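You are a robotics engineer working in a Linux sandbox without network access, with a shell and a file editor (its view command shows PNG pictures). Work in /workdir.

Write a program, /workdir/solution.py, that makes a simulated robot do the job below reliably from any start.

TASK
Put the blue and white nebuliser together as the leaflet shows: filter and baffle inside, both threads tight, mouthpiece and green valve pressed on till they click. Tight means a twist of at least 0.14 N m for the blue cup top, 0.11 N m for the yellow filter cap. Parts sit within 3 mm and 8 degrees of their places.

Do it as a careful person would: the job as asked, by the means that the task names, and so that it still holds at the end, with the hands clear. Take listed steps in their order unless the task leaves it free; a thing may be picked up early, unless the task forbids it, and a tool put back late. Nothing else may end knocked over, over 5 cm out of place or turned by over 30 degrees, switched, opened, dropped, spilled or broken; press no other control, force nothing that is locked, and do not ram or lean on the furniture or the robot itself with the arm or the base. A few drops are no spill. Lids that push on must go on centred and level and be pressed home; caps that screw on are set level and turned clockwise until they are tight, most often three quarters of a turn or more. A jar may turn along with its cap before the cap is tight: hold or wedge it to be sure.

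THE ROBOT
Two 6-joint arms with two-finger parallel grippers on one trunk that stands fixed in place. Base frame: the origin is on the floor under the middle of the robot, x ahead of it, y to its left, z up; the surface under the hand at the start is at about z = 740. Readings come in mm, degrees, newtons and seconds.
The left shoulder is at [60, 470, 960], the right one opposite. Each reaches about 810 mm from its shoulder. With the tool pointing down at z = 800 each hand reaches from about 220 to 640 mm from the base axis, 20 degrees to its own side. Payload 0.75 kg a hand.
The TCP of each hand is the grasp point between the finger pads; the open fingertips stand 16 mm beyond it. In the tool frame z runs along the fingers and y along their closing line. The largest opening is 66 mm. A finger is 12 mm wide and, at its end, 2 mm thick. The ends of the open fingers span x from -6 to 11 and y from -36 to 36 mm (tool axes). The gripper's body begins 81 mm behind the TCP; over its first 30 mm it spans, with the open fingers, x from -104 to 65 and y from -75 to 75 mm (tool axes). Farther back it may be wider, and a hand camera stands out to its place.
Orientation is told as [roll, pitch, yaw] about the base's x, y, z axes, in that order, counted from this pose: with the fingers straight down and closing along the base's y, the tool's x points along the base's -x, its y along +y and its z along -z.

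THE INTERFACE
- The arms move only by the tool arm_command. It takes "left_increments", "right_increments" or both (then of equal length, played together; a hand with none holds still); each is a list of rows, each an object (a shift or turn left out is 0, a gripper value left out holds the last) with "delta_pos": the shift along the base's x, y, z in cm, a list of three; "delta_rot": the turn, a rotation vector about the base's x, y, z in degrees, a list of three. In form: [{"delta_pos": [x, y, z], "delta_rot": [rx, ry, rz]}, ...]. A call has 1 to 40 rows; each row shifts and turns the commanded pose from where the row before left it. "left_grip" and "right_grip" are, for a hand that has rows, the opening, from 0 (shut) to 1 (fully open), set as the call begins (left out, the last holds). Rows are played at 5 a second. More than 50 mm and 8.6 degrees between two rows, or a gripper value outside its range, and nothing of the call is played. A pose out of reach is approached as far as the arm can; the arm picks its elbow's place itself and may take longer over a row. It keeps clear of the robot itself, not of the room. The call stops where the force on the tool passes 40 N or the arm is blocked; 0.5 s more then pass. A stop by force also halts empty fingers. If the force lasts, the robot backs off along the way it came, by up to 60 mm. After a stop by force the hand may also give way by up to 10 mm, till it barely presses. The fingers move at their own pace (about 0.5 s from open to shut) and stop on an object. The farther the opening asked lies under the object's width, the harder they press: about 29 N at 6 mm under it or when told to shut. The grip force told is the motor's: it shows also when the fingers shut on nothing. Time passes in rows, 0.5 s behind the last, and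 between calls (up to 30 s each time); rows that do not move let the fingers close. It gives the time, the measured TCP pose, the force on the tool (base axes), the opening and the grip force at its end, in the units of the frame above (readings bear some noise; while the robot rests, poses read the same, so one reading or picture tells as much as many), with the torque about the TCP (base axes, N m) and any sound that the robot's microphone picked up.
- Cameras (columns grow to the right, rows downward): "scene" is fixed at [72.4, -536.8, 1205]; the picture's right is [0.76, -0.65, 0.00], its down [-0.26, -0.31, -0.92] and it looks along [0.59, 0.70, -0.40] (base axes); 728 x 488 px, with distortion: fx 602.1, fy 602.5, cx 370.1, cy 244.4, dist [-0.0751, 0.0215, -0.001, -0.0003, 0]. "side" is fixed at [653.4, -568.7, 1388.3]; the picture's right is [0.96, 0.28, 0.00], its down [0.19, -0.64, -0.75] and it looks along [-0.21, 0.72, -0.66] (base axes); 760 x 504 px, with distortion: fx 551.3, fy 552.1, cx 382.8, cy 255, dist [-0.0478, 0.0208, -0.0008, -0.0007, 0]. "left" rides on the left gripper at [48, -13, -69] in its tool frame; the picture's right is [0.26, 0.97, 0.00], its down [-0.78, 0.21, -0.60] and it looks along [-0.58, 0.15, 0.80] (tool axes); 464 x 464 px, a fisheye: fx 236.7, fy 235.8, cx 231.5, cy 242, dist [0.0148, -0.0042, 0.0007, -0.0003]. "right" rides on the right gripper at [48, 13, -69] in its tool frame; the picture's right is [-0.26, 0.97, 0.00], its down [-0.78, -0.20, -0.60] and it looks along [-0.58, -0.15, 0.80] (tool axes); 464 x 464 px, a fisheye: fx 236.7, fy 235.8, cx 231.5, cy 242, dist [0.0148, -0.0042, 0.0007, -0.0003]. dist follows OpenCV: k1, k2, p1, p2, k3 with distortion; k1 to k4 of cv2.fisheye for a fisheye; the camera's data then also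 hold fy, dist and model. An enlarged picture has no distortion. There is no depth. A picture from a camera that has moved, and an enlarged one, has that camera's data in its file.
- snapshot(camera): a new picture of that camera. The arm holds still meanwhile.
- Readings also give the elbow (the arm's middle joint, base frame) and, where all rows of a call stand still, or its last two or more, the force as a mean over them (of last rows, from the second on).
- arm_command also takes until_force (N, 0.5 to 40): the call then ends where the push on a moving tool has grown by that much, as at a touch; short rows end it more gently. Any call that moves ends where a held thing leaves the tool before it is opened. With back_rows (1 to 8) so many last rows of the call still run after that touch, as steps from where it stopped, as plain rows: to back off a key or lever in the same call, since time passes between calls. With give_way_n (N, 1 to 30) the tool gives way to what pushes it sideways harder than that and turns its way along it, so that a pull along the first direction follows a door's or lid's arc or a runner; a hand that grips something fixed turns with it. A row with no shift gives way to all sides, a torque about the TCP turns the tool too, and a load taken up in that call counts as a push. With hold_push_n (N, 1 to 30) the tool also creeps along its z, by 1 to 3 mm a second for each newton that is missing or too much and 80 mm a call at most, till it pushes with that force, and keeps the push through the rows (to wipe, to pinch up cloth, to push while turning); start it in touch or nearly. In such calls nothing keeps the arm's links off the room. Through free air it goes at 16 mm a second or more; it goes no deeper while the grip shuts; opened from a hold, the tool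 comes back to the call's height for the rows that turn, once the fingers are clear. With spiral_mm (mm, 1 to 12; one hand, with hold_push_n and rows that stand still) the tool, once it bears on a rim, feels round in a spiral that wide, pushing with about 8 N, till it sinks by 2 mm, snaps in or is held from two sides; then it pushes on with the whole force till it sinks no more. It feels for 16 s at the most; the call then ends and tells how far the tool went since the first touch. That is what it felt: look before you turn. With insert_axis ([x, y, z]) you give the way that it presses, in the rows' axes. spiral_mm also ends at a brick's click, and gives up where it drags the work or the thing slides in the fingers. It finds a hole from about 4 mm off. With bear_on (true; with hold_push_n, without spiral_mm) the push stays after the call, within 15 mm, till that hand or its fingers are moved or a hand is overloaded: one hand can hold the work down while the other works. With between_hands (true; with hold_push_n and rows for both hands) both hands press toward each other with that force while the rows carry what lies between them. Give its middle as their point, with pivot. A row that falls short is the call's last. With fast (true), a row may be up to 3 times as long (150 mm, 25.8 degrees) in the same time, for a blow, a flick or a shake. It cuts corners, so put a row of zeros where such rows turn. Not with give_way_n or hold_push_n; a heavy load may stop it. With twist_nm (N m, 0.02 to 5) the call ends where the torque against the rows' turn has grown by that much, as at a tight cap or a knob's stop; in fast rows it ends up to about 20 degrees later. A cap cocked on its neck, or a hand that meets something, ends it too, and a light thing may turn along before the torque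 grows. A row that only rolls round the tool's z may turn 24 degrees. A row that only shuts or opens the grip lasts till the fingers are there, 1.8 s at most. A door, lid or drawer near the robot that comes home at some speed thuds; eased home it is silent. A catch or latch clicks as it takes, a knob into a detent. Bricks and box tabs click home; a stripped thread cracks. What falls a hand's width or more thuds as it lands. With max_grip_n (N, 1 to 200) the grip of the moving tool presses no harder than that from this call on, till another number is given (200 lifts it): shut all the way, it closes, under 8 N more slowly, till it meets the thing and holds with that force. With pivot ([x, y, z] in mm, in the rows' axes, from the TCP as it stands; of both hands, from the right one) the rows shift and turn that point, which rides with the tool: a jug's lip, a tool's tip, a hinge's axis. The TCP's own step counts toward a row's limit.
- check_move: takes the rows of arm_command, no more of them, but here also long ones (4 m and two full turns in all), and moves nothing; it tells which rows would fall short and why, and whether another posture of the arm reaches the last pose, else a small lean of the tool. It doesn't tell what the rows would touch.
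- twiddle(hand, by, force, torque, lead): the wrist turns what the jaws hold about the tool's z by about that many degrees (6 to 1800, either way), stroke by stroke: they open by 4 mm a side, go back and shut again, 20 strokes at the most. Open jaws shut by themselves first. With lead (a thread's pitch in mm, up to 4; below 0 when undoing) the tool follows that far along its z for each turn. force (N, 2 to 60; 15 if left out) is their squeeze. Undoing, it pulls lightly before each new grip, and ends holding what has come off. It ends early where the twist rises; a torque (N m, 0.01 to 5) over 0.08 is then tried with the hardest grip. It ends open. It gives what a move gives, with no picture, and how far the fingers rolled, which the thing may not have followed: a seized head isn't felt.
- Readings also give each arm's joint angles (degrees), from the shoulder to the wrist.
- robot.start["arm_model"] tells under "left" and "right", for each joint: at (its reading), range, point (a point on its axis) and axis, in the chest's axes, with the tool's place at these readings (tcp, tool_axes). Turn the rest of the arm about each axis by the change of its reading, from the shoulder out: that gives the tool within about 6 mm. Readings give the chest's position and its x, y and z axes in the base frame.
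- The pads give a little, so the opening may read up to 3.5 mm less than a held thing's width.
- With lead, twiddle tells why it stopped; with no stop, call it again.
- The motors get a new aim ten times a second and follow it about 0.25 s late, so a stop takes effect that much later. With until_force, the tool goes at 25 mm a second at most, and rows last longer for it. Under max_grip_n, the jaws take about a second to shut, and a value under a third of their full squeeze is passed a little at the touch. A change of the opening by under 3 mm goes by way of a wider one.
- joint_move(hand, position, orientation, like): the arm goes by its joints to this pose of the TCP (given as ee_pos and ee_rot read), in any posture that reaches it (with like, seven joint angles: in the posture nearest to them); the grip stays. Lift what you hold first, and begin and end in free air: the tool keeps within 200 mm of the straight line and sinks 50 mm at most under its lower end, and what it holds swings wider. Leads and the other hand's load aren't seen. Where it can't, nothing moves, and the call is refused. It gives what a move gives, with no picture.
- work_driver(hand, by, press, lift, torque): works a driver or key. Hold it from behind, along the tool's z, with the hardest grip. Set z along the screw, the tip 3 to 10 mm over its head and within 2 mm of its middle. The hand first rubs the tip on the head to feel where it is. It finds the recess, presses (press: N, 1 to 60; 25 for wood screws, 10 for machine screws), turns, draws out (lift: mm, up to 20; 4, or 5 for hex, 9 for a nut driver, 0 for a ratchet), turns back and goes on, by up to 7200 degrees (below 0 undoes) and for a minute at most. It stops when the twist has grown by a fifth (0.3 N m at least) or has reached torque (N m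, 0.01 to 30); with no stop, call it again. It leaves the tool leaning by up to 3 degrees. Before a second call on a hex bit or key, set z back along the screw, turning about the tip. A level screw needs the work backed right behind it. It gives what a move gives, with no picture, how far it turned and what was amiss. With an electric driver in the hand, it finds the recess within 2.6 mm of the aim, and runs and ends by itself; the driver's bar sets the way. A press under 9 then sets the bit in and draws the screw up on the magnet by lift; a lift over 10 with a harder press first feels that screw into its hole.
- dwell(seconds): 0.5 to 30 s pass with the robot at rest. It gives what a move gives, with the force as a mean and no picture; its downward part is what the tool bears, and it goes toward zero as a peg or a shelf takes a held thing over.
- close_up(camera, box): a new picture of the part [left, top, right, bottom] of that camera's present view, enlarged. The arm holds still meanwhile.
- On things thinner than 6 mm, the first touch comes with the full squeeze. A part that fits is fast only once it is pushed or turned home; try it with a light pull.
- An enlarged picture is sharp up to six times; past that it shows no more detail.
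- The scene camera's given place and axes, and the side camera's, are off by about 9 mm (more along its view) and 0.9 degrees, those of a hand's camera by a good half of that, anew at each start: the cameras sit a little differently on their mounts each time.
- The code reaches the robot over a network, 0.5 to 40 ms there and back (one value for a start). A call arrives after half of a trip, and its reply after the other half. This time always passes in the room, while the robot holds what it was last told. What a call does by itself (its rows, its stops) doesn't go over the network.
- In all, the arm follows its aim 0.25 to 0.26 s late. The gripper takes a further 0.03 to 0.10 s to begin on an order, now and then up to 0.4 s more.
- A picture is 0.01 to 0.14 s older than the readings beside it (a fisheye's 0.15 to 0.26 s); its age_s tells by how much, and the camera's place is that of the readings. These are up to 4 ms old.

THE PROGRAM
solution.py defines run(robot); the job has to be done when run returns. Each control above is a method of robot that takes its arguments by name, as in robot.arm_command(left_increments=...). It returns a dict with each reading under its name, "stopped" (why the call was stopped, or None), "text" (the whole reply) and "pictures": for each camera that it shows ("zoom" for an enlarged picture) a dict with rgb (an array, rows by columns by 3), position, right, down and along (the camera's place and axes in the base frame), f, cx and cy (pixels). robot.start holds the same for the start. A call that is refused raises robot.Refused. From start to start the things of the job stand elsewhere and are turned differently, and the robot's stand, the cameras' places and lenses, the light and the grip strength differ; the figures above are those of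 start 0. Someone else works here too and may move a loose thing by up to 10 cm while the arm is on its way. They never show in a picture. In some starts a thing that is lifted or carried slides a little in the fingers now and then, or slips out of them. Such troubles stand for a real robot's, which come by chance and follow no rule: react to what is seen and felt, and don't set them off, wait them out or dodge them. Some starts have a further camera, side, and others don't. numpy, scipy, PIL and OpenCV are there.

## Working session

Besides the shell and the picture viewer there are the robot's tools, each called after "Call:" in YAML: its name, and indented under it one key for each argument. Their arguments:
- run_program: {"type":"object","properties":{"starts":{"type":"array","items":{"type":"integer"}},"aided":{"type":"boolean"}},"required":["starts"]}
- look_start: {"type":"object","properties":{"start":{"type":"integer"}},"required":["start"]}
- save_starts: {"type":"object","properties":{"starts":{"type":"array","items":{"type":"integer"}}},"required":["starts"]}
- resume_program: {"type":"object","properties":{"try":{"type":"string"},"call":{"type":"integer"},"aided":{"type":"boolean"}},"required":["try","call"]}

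Start 0 reads:
t: 0.0
left_ee_pos: [361.3, 209.7, 1042.6]
left_ee_rot: [0.6, 0.7, -0.2]
left_wrist_force: [0.3, -0.2, -0.5]
left_torque: [-0.02, -0.01, 0.01]
left_gripper_width: 65.9
left_grip_force: 0.1
left_joint angles: [40.8, 8.1, 0.0, 83.1, 0.0, 89.8, 40.6]
left_elbow: [137.0, 404.0, 1248.9]
right_ee_pos: [270.4, -99.6, 1076.6]
right_ee_rot: [-0.5, 0.6, 0.3]
right_wrist_force: [0.1, 0.9, 0.9]
right_torque: [-0.01, -0.02, 0.01]
right_gripper_width: 65.9
right_grip_force: 0.1
right_joint angles: [60.3, 14.2, 0.0, 68.2, 0.3, 98.4, 59.9]
right_elbow: [125.0, -356.2, 1235.9]
chest position: [0.1, -0.1, 959.9]
chest axes: [[1.0, -0.0002, 0.0], [0.0002, 1.0, 0.0], [0.0, 0.0, 1.0]]
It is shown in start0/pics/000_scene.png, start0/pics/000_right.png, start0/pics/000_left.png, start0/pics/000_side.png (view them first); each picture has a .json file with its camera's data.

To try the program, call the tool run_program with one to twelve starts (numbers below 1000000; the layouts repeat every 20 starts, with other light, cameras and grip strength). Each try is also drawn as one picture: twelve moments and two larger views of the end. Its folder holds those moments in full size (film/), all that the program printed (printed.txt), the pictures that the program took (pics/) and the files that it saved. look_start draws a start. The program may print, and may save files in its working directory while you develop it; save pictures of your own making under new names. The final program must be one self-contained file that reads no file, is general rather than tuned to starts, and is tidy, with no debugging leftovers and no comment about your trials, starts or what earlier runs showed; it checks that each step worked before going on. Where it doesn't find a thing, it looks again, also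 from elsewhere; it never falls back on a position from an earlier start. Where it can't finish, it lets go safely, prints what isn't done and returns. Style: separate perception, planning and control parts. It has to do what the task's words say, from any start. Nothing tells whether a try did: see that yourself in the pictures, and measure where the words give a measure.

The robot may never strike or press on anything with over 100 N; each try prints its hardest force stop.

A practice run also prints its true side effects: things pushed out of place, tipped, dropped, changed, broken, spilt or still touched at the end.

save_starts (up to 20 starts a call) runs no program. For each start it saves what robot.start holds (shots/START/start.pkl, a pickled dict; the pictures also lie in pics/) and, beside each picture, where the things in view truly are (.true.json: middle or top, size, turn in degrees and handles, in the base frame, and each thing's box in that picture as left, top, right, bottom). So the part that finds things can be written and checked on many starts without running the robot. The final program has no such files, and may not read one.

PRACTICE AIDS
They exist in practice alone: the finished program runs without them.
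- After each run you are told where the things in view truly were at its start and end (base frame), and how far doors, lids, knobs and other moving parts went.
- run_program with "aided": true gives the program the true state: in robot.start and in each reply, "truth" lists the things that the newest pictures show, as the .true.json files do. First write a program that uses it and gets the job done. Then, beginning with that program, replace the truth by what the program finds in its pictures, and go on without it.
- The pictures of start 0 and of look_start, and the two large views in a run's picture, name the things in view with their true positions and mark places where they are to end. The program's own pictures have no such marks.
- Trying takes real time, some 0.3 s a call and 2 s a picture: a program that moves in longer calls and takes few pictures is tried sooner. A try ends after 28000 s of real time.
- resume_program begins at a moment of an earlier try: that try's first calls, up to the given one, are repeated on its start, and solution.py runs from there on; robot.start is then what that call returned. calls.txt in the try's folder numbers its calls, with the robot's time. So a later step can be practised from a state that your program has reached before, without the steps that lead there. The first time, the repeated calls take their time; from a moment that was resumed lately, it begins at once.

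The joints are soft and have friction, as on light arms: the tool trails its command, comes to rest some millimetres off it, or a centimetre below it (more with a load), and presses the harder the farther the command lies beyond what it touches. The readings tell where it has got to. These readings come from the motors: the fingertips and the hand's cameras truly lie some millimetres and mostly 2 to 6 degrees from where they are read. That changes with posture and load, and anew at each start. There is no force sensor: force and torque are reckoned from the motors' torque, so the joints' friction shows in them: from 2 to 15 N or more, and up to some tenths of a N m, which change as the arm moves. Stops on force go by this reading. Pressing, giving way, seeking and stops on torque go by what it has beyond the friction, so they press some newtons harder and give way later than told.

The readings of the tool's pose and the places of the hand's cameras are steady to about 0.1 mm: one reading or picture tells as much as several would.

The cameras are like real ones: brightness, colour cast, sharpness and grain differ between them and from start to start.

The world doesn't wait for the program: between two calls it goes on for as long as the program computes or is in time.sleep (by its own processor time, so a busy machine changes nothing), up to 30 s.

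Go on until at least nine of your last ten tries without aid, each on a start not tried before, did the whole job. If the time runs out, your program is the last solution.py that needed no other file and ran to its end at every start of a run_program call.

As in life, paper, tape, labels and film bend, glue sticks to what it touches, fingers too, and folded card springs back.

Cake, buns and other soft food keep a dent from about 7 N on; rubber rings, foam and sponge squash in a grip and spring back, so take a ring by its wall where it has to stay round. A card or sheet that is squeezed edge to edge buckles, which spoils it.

```bash
cd /workdir; ls -laR . | head -50; for f in start0/pics/*.json; do echo $f; cat $f; echo; done; nproc; free -g; python3 -V
```

```text
.:
total 16
drwxr-xr-x  4 agent agent 4096 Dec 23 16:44 .
drwxr-xr-x 22 root  root  4096 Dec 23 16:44 ..
drwxr-xr-x  2 agent agent 4096 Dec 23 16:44 pics
drwxr-xr-x  3 agent agent 4096 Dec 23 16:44 start0

./pics:
total 8
drwxr-xr-x 2 agent agent 4096 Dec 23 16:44 .
drwxr-xr-x 4 agent agent 4096 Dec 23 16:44 ..

./start0:
total 12
drwxr-xr-x 3 agent agent 4096 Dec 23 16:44 .
drwxr-xr-x 4 agent agent 4096 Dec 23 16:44 ..
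drwxr-xr-x 2 agent agent 4096 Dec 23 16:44 pics

./start0/pics:
total 1456
drwxr-xr-x 2 agent agent   4096 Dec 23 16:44 .
drwxr-xr-x 3 agent agent   4096 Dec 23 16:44 ..
-rw-r--r-- 1 agent agent    271 Jan  1  1970 000_left.json
-rw-r--r-- 1 agent agent 260513 Jan  1  1970 000_left.png
-rw-r--r-- 1 agent agent    274 Jan  1  1970 000_right.json
-rw-r--r-- 1 agent agent 240605 Jan  1  1970 000_right.png
-rw-r--r-- 1 agent agent    274 Jan  1  1970 000_scene.json
-rw-r--r-- 1 agent agent 432307 Jan  1  1970 000_scene.png
-rw-r--r-- 1 agent agent    274 Jan  1  1970 000_side.json
-rw-r--r-- 1 agent agent 527556 Jan  1  1970 000_side.png
start0/pics/000_left.json
{"position": [314.4, 195.8, 1112.6], "right": [-0.2525, 0.9676, 0.0118], "down": [0.7843, 0.1974, 0.588], "along": [0.5667, 0.1577, -0.8087], "f": 236.7, "cx": 231.5, "cy": 242.0, "fy": 235.8, "dist": [0.0148, -0.0042, 0.0007, -0.0003], "model": "fisheye", "age_s": 0.18}
start0/pics/000_right.json
{"position": [222.9, -87.7, 1146.6], "right": [0.2508, 0.9679, -0.0134], "down": [0.7834, -0.1948, 0.5903], "along": [0.5687, -0.1585, -0.8071], "f": 236.7, "cx": 231.5, "cy": 242.0, "fy": 235.8, "dist": [0.0148, -0.0042, 0.0007, -0.0003], "model": "fisheye", "age_s": 0.19}
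start0/pics/000_scene.json
{"position": [72.4, -536.8, 1205.0], "right": [0.7628, -0.6466, 0.0], "down": [-0.2606, -0.3074, -0.9152], "along": [0.5918, 0.6981, -0.403], "f": 602.1, "cx": 370.1, "cy": 244.4, "fy": 602.5, "dist": [-0.0751, 0.0215, -0.001, -0.0003, 0], "model": "radial", "age_s": 0.119}
start0/pics/000_side.json
{"position": [653.4, -568.7, 1388.3], "right": [0.9594, 0.2821, 0.0], "down": [0.1873, -0.637, -0.7477], "along": [-0.2109, 0.7174, -0.664], "f": 551.3, "cx": 382.8, "cy": 255.0, "fy": 552.1, "dist": [-0.0478, 0.0208, -0.0008, -0.0007, 0], "model": "radial", "age_s": 0.074}
2
               total        used        free      shared  buff/cache   available
Mem:               3           0           3           0           0           3
Swap:              0           0           0
Python 3.13.15
```

View /workdir/start0/pics/000_scene.png

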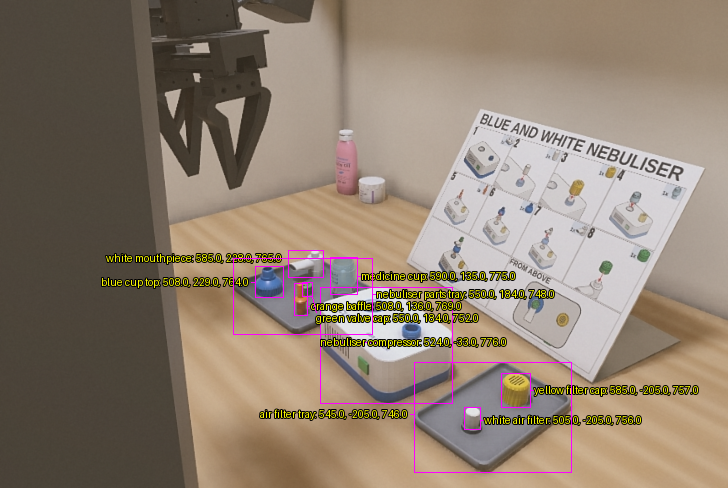

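View /workdir/start0/pics/000_right.png

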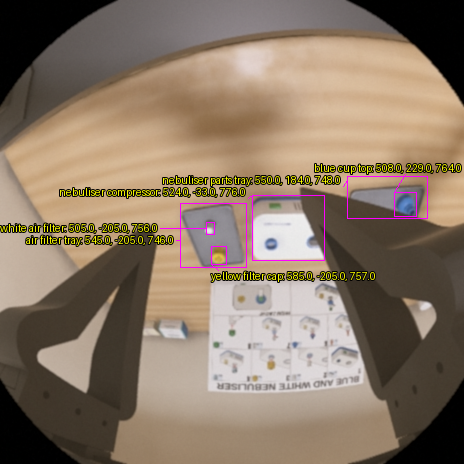

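View /workdir/start0/pics/000_left.png

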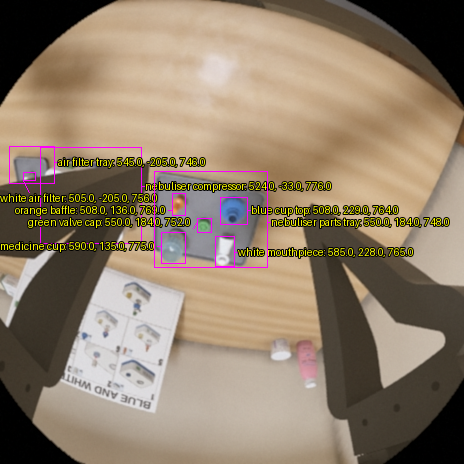

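View /workdir/start0/pics/000_side.png

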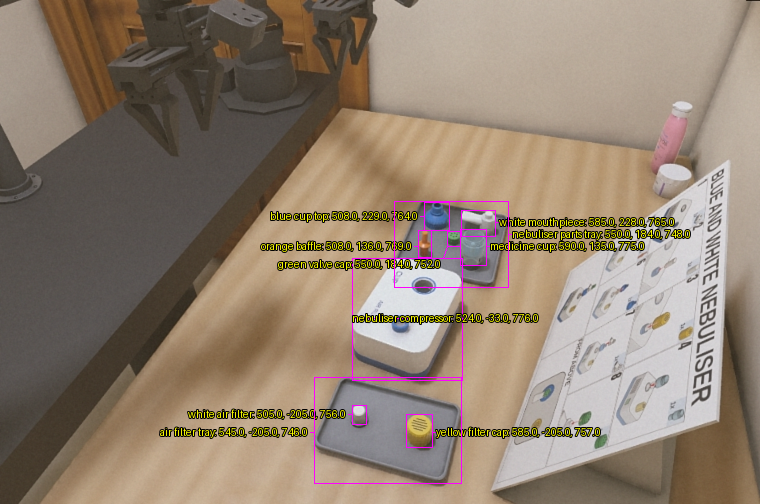

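Call:
save_starts:
  starts: [0,1,2,3,4,5,6,7,8,9,10,11,12,13,14,15,16,17,18,19]

```text
shots/0: start.pkl, pics/000_scene.true.json, pics/000_right.true.json, pics/000_left.true.json, pics/000_side.true.json
shots/1: start.pkl, pics/000_scene.true.json, pics/000_right.true.json, pics/000_left.true.json, pics/000_side.true.json
shots/2: start.pkl, pics/000_scene.true.json, pics/000_right.true.json, pics/000_left.true.json, pics/000_side.true.json
shots/3: start.pkl, pics/000_scene.true.json, pics/000_right.true.json, pics/000_left.true.json, pics/000_side.true.json
shots/4: start.pkl, pics/000_scene.true.json, pics/000_right.true.json, pics/000_left.true.json, pics/000_side.true.json
shots/5: start.pkl, pics/000_scene.true.json, pics/000_right.true.json, pics/000_left.true.json, pics/000_side.true.json
shots/6: start.pkl, pics/000_scene.true.json, pics/000_right.true.json, pics/000_left.true.json, pics/000_side.true.json
shots/7: start.pkl, pics/000_scene.true.json, pics/000_right.true.json, pics/000_left.true.json, pics/000_side.true.json
shots/8: start.pkl, pics/000_scene.true.json, pics/000_right.true.json, pics/000_left.true.json, pics/000_side.true.json
shots/9: start.pkl, pics/000_scene.true.json, pics/000_right.true.json, pics/000_left.true.json, pics/000_side.true.json
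shots/10: start.pkl, pics/000_scene.true.json, pics/000_right.true.json, pics/000_left.true.json, pics/000_side.true.json
shots/11: start.pkl, pics/000_scene.true.json, pics/000_right.true.json, pics/000_left.true.json, pics/000_side.true.json
shots/12: start.pkl, pics/000_scene.true.json, pics/000_right.true.json, pics/000_left.true.json, pics/000_side.true.json
shots/13: start.pkl, pics/000_scene.true.json, pics/000_right.true.json, pics/000_left.true.json, pics/000_side.true.json
shots/14: start.pkl, pics/000_scene.true.json, pics/000_right.true.json, pics/000_left.true.json, pics/000_side.true.json
shots/15: start.pkl, pics/000_scene.true.json, pics/000_right.true.json, pics/000_left.true.json, pics/000_side.true.json
shots/16: start.pkl, pics/000_scene.true.json, pics/000_right.true.json, pics/000_left.true.json, pics/000_side.true.json
shots/17: start.pkl, pics/000_scene.true.json, pics/000_right.true.json, pics/000_left.true.json, pics/000_side.true.json
shots/18: start.pkl, pics/000_scene.true.json, pics/000_right.true.json, pics/000_left.true.json, pics/000_side.true.json
shots/19: start.pkl, pics/000_scene.true.json, pics/000_right.true.json, pics/000_left.true.json, pics/000_side.true.json
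```

```bash
cd /workdir; cat > solution.py <<'EOF'
import numpy as np, json
from PIL import Image
def run(robot):
    print(robot.start.keys())
    print({k:v for k,v in robot.start.items() if k!='pictures'})
    print([m for m in dir(robot) if not m.startswith('_')])
    for cam,box in [('scene',[400,100,710,390]),('scene',[450,115,600,235]),('scene',[560,140,710,260]),('scene',[420,180,570,300]),('scene',[490,240,640,370]),
        ('scene',[230,230,380,340]),('scene',[310,280,460,410]),('scene',[420,350,570,470]),('side',[390,190,510,290]),('side',[345,255,475,385]),('side',[335,380,455,470]),('right',[200,270,370,400])]:
        r=robot.close_up(camera=cam,box=box)
        z=r['pictures']['zoom']
        print(cam,box,z['rgb'].shape,{k:v for k,v in z.items() if k!='rgb'})
    print(r['text'])
EOF
```

```text
(no output)
```

Call:
run_program:
  starts: [0]
  aided: true

```text
start 0: the program ran to its end; ended at 0 s after 12 calls; force stops 0; side effects: none; picture: runs/002_start0/film.png
truly, at the start (base frame, mm): nebuliser compressor middle [524.0, -33.0, 776.0], turned -98.0 degrees; white air filter middle [505.0, -205.0, 756.0], turned -90.0 degrees; medicine cup middle [590.0, 135.0, 775.0], turned -90.0 degrees; orange baffle middle [508.0, 136.0, 769.0], turned -90.0 degrees; yellow filter cap middle [585.0, -205.0, 757.0], turned -90.0 degrees; blue cup top middle [508.0, 229.0, 764.0], turned -90.0 degrees; white mouthpiece middle [585.0, 228.0, 765.0], turned -90.0 degrees; green valve cap middle [550.0, 184.0, 752.0], turned -90.0 degrees; nebuliser parts tray middle [550.0, 184.0, 748.0], turned -90.0 degrees; air filter tray middle [545.0, -205.0, 746.0], turned -90.0 degrees
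truly, at the end (base frame, mm): nebuliser compressor middle [524.0, -33.0, 776.0], turned -98.0 degrees; white air filter middle [505.0, -205.0, 756.0], turned -90.0 degrees; medicine cup middle [590.0, 135.0, 775.0], turned -90.0 degrees; orange baffle middle [508.0, 136.0, 769.0], turned -90.0 degrees; yellow filter cap middle [585.0, -205.0, 757.0], turned -90.0 degrees; blue cup top middle [508.0, 229.0, 764.0], turned -90.0 degrees; white mouthpiece middle [585.0, 228.0, 765.0], turned -90.0 degrees; green valve cap middle [550.0, 184.0, 752.0], turned -90.0 degrees; nebuliser parts tray middle [550.0, 184.0, 748.0], turned -90.0 degrees; air filter tray middle [545.0, -205.0, 746.0], turned -90.0 degrees
570, 300] (485, 728, 3) {'position': array([  72.4, -536.8, 1205. ]), 'right': array([ 0.7628, -0.6466,  0.    ]), 'down': array([-0.2606, -0.3074, -0.9152]), 'along': array([ 0.5918,  0.6981, -0.403 ]), 'f': 2414.9, 'cx': -140.8, 'cy': 259.9, 'age_s': 0.068}
scene [490, 240, 640, 370] (485, 728, 3) {'position': array([  72.4, -536.8, 1205. ]), 'right': array([ 0.7628, -0.6466,  0.    ]), 'down': array([-0.2606, -0.3074, -0.9152]), 'along': array([ 0.5918,  0.6981, -0.403 ]), 'f': 2206.0, 'cx': -360.2, 'cy': 16.1, 'age_s': 0.078}
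scene [230, 230, 380, 340] (485, 728, 3) {'position': array([  72.4, -536.8, 1205. ]), 'right': array([ 0.7628, -0.6466,  0.    ]), 'down': array([-0.2606, -0.3074, -0.9152]), 'along': array([ 0.5918,  0.6981, -0.403 ]), 'f': 2642.8, 'cx': 651.4, 'cy': 63.2, 'age_s': 0.118}
scene [310, 280, 460, 410] (485, 728, 3) {'position': array([  72.4, -536.8, 1205. ]), 'right': array([ 0.7628, -0.6466,  0.    ]), 'down': array([-0.2606, -0.3074, -0.9152]), 'along': array([ 0.5918,  0.6981, -0.403 ]), 'f': 2226.0, 'cx': 308.2, 'cy': -131.6, 'age_s': 0.081}
scene [420, 350, 570, 470] (485, 728, 3) {'position': array([  72.4, -536.8, 1205. ]), 'right': array([ 0.7628, -0.6466,  0.    ]), 'down': array([-0.2606, -0.3074, -0.9152]), 'along': array([ 0.5918,  0.6981, -0.403 ]), 'f': 2355.5, 'cx': -132.7, 'cy': -414.4, 'age_s': 0.091}
side [390, 190, 510, 290] (505, 760, 3) {'position': array([ 653.4, -568.7, 1388.3]), 'right': array([0.9594, 0.2821, 0.    ]), 'down': array([ 0.1873, -0.637 , -0.7477]), 'along': array([-0.2109,  0.7174, -0.664 ]), 'f': 2776.8, 'cx': 40.5, 'cy': 327.7, 'age_s': 0.077}
side [345, 255, 475, 385] (505, 760, 3) {'position': array([ 653.4, -568.7, 1388.3]), 'right': array([0.9594, 0.2821, 0.    ]), 'down': array([ 0.1873, -0.637 , -0.7477]), 'along': array([-0.2109,  0.7174, -0.664 ]), 'f': 2133.0, 'cx': 274.0, 'cy': -0.1, 'age_s': 0.117}
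side [335, 380, 455, 470] (505, 760, 3) {'position': array([ 653.4, -568.7, 1388.3]), 'right': array([0.9594, 0.2821, 0.    ]), 'down': array([ 0.1873, -0.637 , -0.7477]), 'along': array([-0.2109,  0.7174, -0.664 ]), 'f': 3044.7, 'cx': 311.4, 'cy': -691.6, 'age_s': 0.06}
right [200, 270, 370, 400] (464, 464, 3) {'position': array([ 222.9,  -87.9, 1146.6]), 'right': array([ 0.2507,  0.968 , -0.015 ]), 'down': array([ 0.7837, -0.1938,  0.5902]), 'along': array([ 0.5683, -0.1597, -0.8071]), 'f': 485.7, 'cx': 76.1, 'cy': -19.4, 'age_s': 0.192}
2.05 times; it has an f, cx and cy of its own
```

```bash
cd /workdir; ls -R runs | head -60; head -c 7000 runs/002_start0/printed.txt; cat runs/002_start0/calls.txt; cat shots/0/pics/000_side.true.json; pip list 2>/dev/null
```

```text
runs:
002_start0

runs/002_start0:
calls.txt
film
film.png
pics
printed.txt
solution.py

runs/002_start0/film:
00_0s.png
01_0s.png
02_0s.png
03_0s.png
04_0s.png
05_0s.png
06_0s.png
07_0s.png
08_0s.png
09_0s.png
10_0s.png
11_0s.png

runs/002_start0/pics:
000_left.json
000_left.png
000_right.json
000_right.png
000_scene.json
000_scene.png
000_side.json
000_side.png
001_zoom.json
001_zoom.png
002_zoom.json
002_zoom.png
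003_zoom.json
003_zoom.png
004_zoom.json
004_zoom.png
005_zoom.json
005_zoom.png
006_zoom.json
006_zoom.png
007_zoom.json
007_zoom.png
008_zoom.json
008_zoom.png
009_zoom.json
009_zoom.png
010_zoom.json
010_zoom.png
011_zoom.json
011_zoom.png
012_zoom.json
012_zoom.png
dict_keys(['stopped', 'text', 't', 'left_ee_pos', 'left_ee_rot', 'left_wrist_force', 'left_torque', 'left_gripper_width', 'left_grip_force', 'left_joint angles', 'left_elbow', 'right_ee_pos', 'right_ee_rot', 'right_wrist_force', 'right_torque', 'right_gripper_width', 'right_grip_force', 'right_joint angles', 'right_elbow', 'chest position', 'chest axes', 'truth', 'pictures', 'arm_model'])
{'stopped': None, 'text': 't: 0.0\nleft_ee_pos: [361.3, 209.7, 1042.6]\nleft_ee_rot: [0.6, 0.7, -0.2]\nleft_wrist_force: [0.3, -0.2, -0.5]\nleft_torque: [-0.02, -0.01, 0.01]\nleft_gripper_width: 65.9\nleft_grip_force: 0.1\nleft_joint angles: [40.8, 8.1, 0.0, 83.1, 0.0, 89.8, 40.6]\nleft_elbow: [137.0, 404.0, 1248.9]\nright_ee_pos: [270.4, -99.6, 1076.6]\nright_ee_rot: [-0.5, 0.6, 0.3]\nright_wrist_force: [0.1, 0.9, 0.9]\nright_torque: [-0.01, -0.02, 0.01]\nright_gripper_width: 65.9\nright_grip_force: 0.1\nright_joint angles: [60.3, 14.2, 0.0, 68.2, 0.3, 98.4, 59.9]\nright_elbow: [125.0, -356.2, 1235.9]\nchest position: [0.1, -0.1, 959.9]\nchest axes: [[1.0, -0.0002, 0.0], [0.0002, 1.0, 0.0], [0.0, 0.0, 1.0]]', 't': 0.0, 'left_ee_pos': [361.3, 209.7, 1042.6], 'left_ee_rot': [0.6, 0.7, -0.2], 'left_wrist_force': [0.3, -0.2, -0.5], 'left_torque': [-0.02, -0.01, 0.01], 'left_gripper_width': 65.9, 'left_grip_force': 0.1, 'left_joint angles': [40.8, 8.1, 0.0, 83.1, 0.0, 89.8, 40.6], 'left_elbow': [137.0, 404.0, 1248.9], 'right_ee_pos': [270.4, -99.6, 1076.6], 'right_ee_rot': [-0.5, 0.6, 0.3], 'right_wrist_force': [0.1, 0.9, 0.9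], 'right_torque': [-0.01, -0.02, 0.01], 'right_gripper_width': 65.9, 'right_grip_force': 0.1, 'right_joint angles': [60.3, 14.2, 0.0, 68.2, 0.3, 98.4, 59.9], 'right_elbow': [125.0, -356.2, 1235.9], 'chest position': [0.1, -0.1, 959.9], 'chest axes': [[1.0, -0.0002, 0.0], [0.0002, 1.0, 0.0], [0.0, 0.0, 1.0]], 'truth': [{'name': 'nebuliser compressor', 'centre': [524.0, -33.0, 776.0], 'size': [170.0, 115.0, 73.0], 'yaw': -98.0, 'tilt': 0, 'foot_top_z': [740.0, 813.0]}, {'name': 'white air filter', 'centre': [505.0, -205.0, 756.0], 'size': [16.0, 16.0, 24.0], 'yaw': -90.0, 'tilt': 0, 'foot_top_z': [744.0, 768.0]}, {'name': 'medicine cup', 'centre': [590.0, 135.0, 775.0], 'size': [41.0, 41.0, 62.0], 'yaw': -90.0, 'tilt': 0, 'foot_top_z': [744.0, 806.0]}, {'name': 'orange baffle', 'centre': [508.0, 136.0, 769.0], 'size': [21.0, 21.0, 50.0], 'yaw': -90.0, 'tilt': 0, 'foot_top_z': [744.0, 794.0]}, {'name': 'yellow filter cap', 'centre': [585.0, -205.0, 757.0], 'size': [32.0, 32.0, 27.0], 'yaw': -90.0, 'tilt': 0, 'foot_top_z': [744.0, 771.0]}, {'name': 'blue cup top', 'centre': [508.0, 229.0, 764.0], 'size': [45.0, 45.0, 40.0], 'yaw': -90.0, 'tilt': 0, 'foot_top_z': [744.0, 784.0]}, {'name': 'white mouthpiece', 'centre': [585.0, 228.0, 765.0], 'size': [26.0, 60.0, 43.0], 'yaw': -90.0, 'tilt': 0, 'foot_top_z': [744.0, 787.0]}, {'name': 'green valve cap', 'centre': [550.0, 184.0, 752.0], 'size': [22.0, 22.0, 16.0], 'yaw': -90.0, 'tilt': 0, 'foot_top_z': [744.0, 760.0]}, {'name': 'nebuliser parts tray', 'centre': [550.0, 184.0, 748.0], 'size': [190.0, 170.0, 16.0], 'yaw': -90.0, 'tilt': 0, 'foot_top_z': [740.0, 756.0]}, {'name': 'air filter tray', 'centre': [545.0, -205.0, 746.0], 'size': [110.0, 170.0, 13.0], 'yaw': -90.0, 'tilt': 0, 'foot_top_z': [740.0, 753.0]}], 'arm_model': {'left':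 {'at': [40.82, 8.1, 0.0, 83.09, 0.02, 89.76, 40.62], 'range': [[-175.0, 175.0], [-104.0, 70.0], [0.0, 0.0], [2.0, 178.0], [-175.0, 175.0], [-105.0, 126.0], [-175.0, 175.0]], 'point': [[60.0, 470.0, -48.1], [60.0, 470.0, 0.0], [60.0, 470.0, 0.0], [136.6, 403.8, 288.6], [287.9, 273.1, 284.5], [363.6, 207.7, 282.4], [362.3, 208.9, 177.6]], 'axis': [[0.0, 0.0, -1.0], [0.6537, 0.7567, 0.0], [0.0, 0.0, 0.0], [0.6537, 0.7567, 0.0], [-0.7566, 0.6536, 0.0208], [0.6537, 0.7567, -0.0003], [0.0127, -0.0106, 0.9999]], 'slides': [False, False, False, False, False, False, False], 'tcp': [361.1, 209.9, 82.7], 'tool_axes': [[-0.9999, 0.0027, 0.0119], [0.0028, 0.9999, 0.0106], [-0.0119, 0.0106, -0.9999]]}, 'right': {'at': [60.27, 14.16, 0.0, 68.17, 0.26, 98.42, 59.93], 'range': [[-175.0, 175.0], [-104.0, 70.0], [0.0, 0.0], [2.0, 178.0], [-175.0, 175.0], [-105.0, 126.0], [-175.0, 175.0]], 'point': [[60.0, -470.0, -48.0], [60.0, -470.0, 0.0], [60.0, -470.0, 0.0], [125.0, -356.1, 276.3], [223.3, -184.0, 303.0], [272.5, -97.9, 316.3], [271.4, -98.9, 211.6]], 'axis': [[0.0, 0.0, 1.0], [-0.8684, 0.4959, 0.0], [0.0, 0.0, 0.0], [-0.8684, 0.4959, 0.0], [0.4914, 0.8606, 0.1334], [-0.8687, 0.4954, 0.0045], [-0.0104, -0.0092, -0.9999]], 'slides': [False, False, False, False, False, False, False], 'tcp': [270.5, -99.8, 116.6], 'tool_axes': [[-0.9999, -0.0057, 0.0097], [-0.0058, 0.9999, -0.0091], [-0.0096, -0.0092, -0.9999]]}}}
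['Refused', 'start']
scene [400, 100, 710, 390] (485, 728, 3) {'position': array([  72.4, -536.8, 1205. ]), 'right': array([ 0.7628, -0.6466,  0.    ]), 'down': array([-0.2606, -0.3074, -0.9152]), 'along': array([ 0.5918,  0.6981, -0.403 ]), 'f': 981.4, 'cx': 97.2, 'cy': 241.0, 'age_s': 0.122}
scene [450, 115, 600, 235] (485, 728, 3) {'position': array([  72.4, -536.8, 1205. ]), 'right': array([ 0.7628, -0.6466,  0.    ]), 'down': array([-0.2606, -0.3074, -0.9152]), 'along': array([ 0.5918,  0.6981, -0.403 ]), 'f': 2403.1, 'cx': -261.0, 'cy': 522.8, 'age_s': 0.085}
scene [560, 140, 710, 260] (485, 728, 3) {'position': array([  72.4, -536.8, 1205. ]), 'right': array([ 0.7628, -0.6466,  0.    ]), 'down': array([-0.2606, -0.3074, -0.9152]), 'along': array([ 0.5918,  0.6981, -0.403 ]), 'f': 2378.2, 'cx': -702.3, 'cy': 421.5, 'age_s': 0.105}
scene [420, 180, 570, 300] (485, 728, 3) {'position': array([  72.4, -536.8, 1205. ]), 'right': array([ 0.7628, -0.6466,  0.    ]), 'down': array([-0.2606, -0.3074, -0.9152]), 'along': array([ 0.5918,  0.6981, -0.403 ]), 'f': 2414.9, 'cx': -140.8, 'cy': 259.9, 'age_s': 0.068}
scene [490, 240, 640, 370] (485, 728, 3) {'position': array([  72.4, -536.8, 1205. ]), 'right': array([ 0.7628, -0.6466,  0.    ]), 'down': array([-0.2606, -0.3074, -0.9152]), 'along': array([ 0.5918,  0.6981, -0.403 ]), 'f': 2206.0, 'cx': -360.2, 'cy': 16.1, 'age_s': 0.078}
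scene [230, 230, 380, 340] (485, 728, 3) {'position': array([  72.4, -536.8, 1205. ]), 'right': array([ 0.7628, -0.6466,  0.    ]), 'down': array([-0.2606, -0.3074, -0.9152]), 'along': array([ 0.5918,  0.6981, -0.403 ]), 'f': 2642.8, 'cx': 651.4, 'cy': 63.2, 'age_s': 0.118}
scene [310, 280, 460, 410] (485, 728, 3) {'position': array([  72.4, -536.8, 1205. ]), 'right': array([ 0.7628, -0.6466,  0.    ]), 'down': array([-0.2606, -0.3074, -0.9152]), 'along': array([ 0.5918,  0.6981, -0.403 ]), 'f': 2226.0, 'cx': 308.2, 'cy': -131.6, 'age_s': 0.081}
scene [420, 350, 570, 470] (485, 728, 3) {'position': array([  72.4, -536.8, 1205. ]), 'right': array([ 0.7628, -0.6466,  0.    ]), 'down': array([-0.2606, -0.3074, -0.9152]), 'along': array([ 0.5918,  0.6981, -0.403 ]), 'f': 2355.5, 'cx': -132.7, 'cy': -414.4, 'age_s': 0.091}
side [391 0.1 s close_up
2 0.1 s close_up
3 0.1 s close_up
4 0.1 s close_up
5 0.2 s close_up
6 0.2 s close_up
7 0.2 s close_up
8 0.2 s close_up
9 0.3 s close_up
10 0.3 s close_up
11 0.3 s close_up
12 0.4 s close_up
{"time_s": 0.0, "things": [{"name": "nebuliser compressor", "centre": [524.0, -33.0, 776.0], "size": [170.0, 115.0, 73.0], "yaw": -98.0, "tilt": 0, "foot_top_z": [740.0, 813.0], "box": [352, 258, 462, 380]}, {"name": "white air filter", "centre": [505.0, -205.0, 756.0], "size": [16.0, 16.0, 24.0], "yaw": -90.0, "tilt": 0, "foot_top_z": [744.0, 768.0], "box": [352, 405, 366, 424]}, {"name": "medicine cup", "centre": [590.0, 135.0, 775.0], "size": [41.0, 41.0, 62.0], "yaw": -90.0, "tilt": 0, "foot_top_z": [744.0, 806.0], "box": [460, 229, 486, 265]}, {"name": "orange baffle", "centre": [508.0, 136.0, 769.0], "size": [21.0, 21.0, 50.0], "yaw": -90.0, "tilt": 0, "foot_top_z": [744.0, 794.0], "box": [418, 230, 431, 257]}, {"name": "yellow filter cap",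 "centre": [585.0, -205.0, 757.0], "size": [32.0, 32.0, 27.0], "yaw": -90.0, "tilt": 0, "foot_top_z": [744.0, 771.0], "box": [406, 414, 432, 447]}, {"name": "blue cup top", "centre": [508.0, 229.0, 764.0], "size": [45.0, 45.0, 40.0], "yaw": -90.0, "tilt": 0, "foot_top_z": [744.0, 784.0], "box": [424, 202, 449, 230]}, {"name": "white mouthpiece", "centre": [585.0, 228.0, 765.0], "size": [26.0, 60.0, 43.0], "yaw": -90.0, "tilt": 0, "foot_top_z": [744.0, 787.0], "box": [461, 210, 495, 236]}, {"name": "green valve cap", "centre": [550.0, 184.0, 752.0], "size": [22.0, 22.0, 16.0], "yaw": -90.0, "tilt": 0, "foot_top_z": [744.0, 760.0], "box": [447, 231, 460, 246]}, {"name": "nebuliser parts tray", "centre": [550.0, 184.0, 748.0], "size": [190.0, 170.0, 16.0], "yaw": -90.0, "tilt": 0, "foot_top_z": [740.0, 756.0], "box": [394, 201, 508, 287]}, {"name": "air filter tray", "centre": [545.0, -205.0, 746.0], "size": [110.0, 170.0, 13.0], "yaw": -90.0, "tilt": 0, "foot_top_z": [740.0, 753.0], "box": [314, 377, 461, 483]}]}
```

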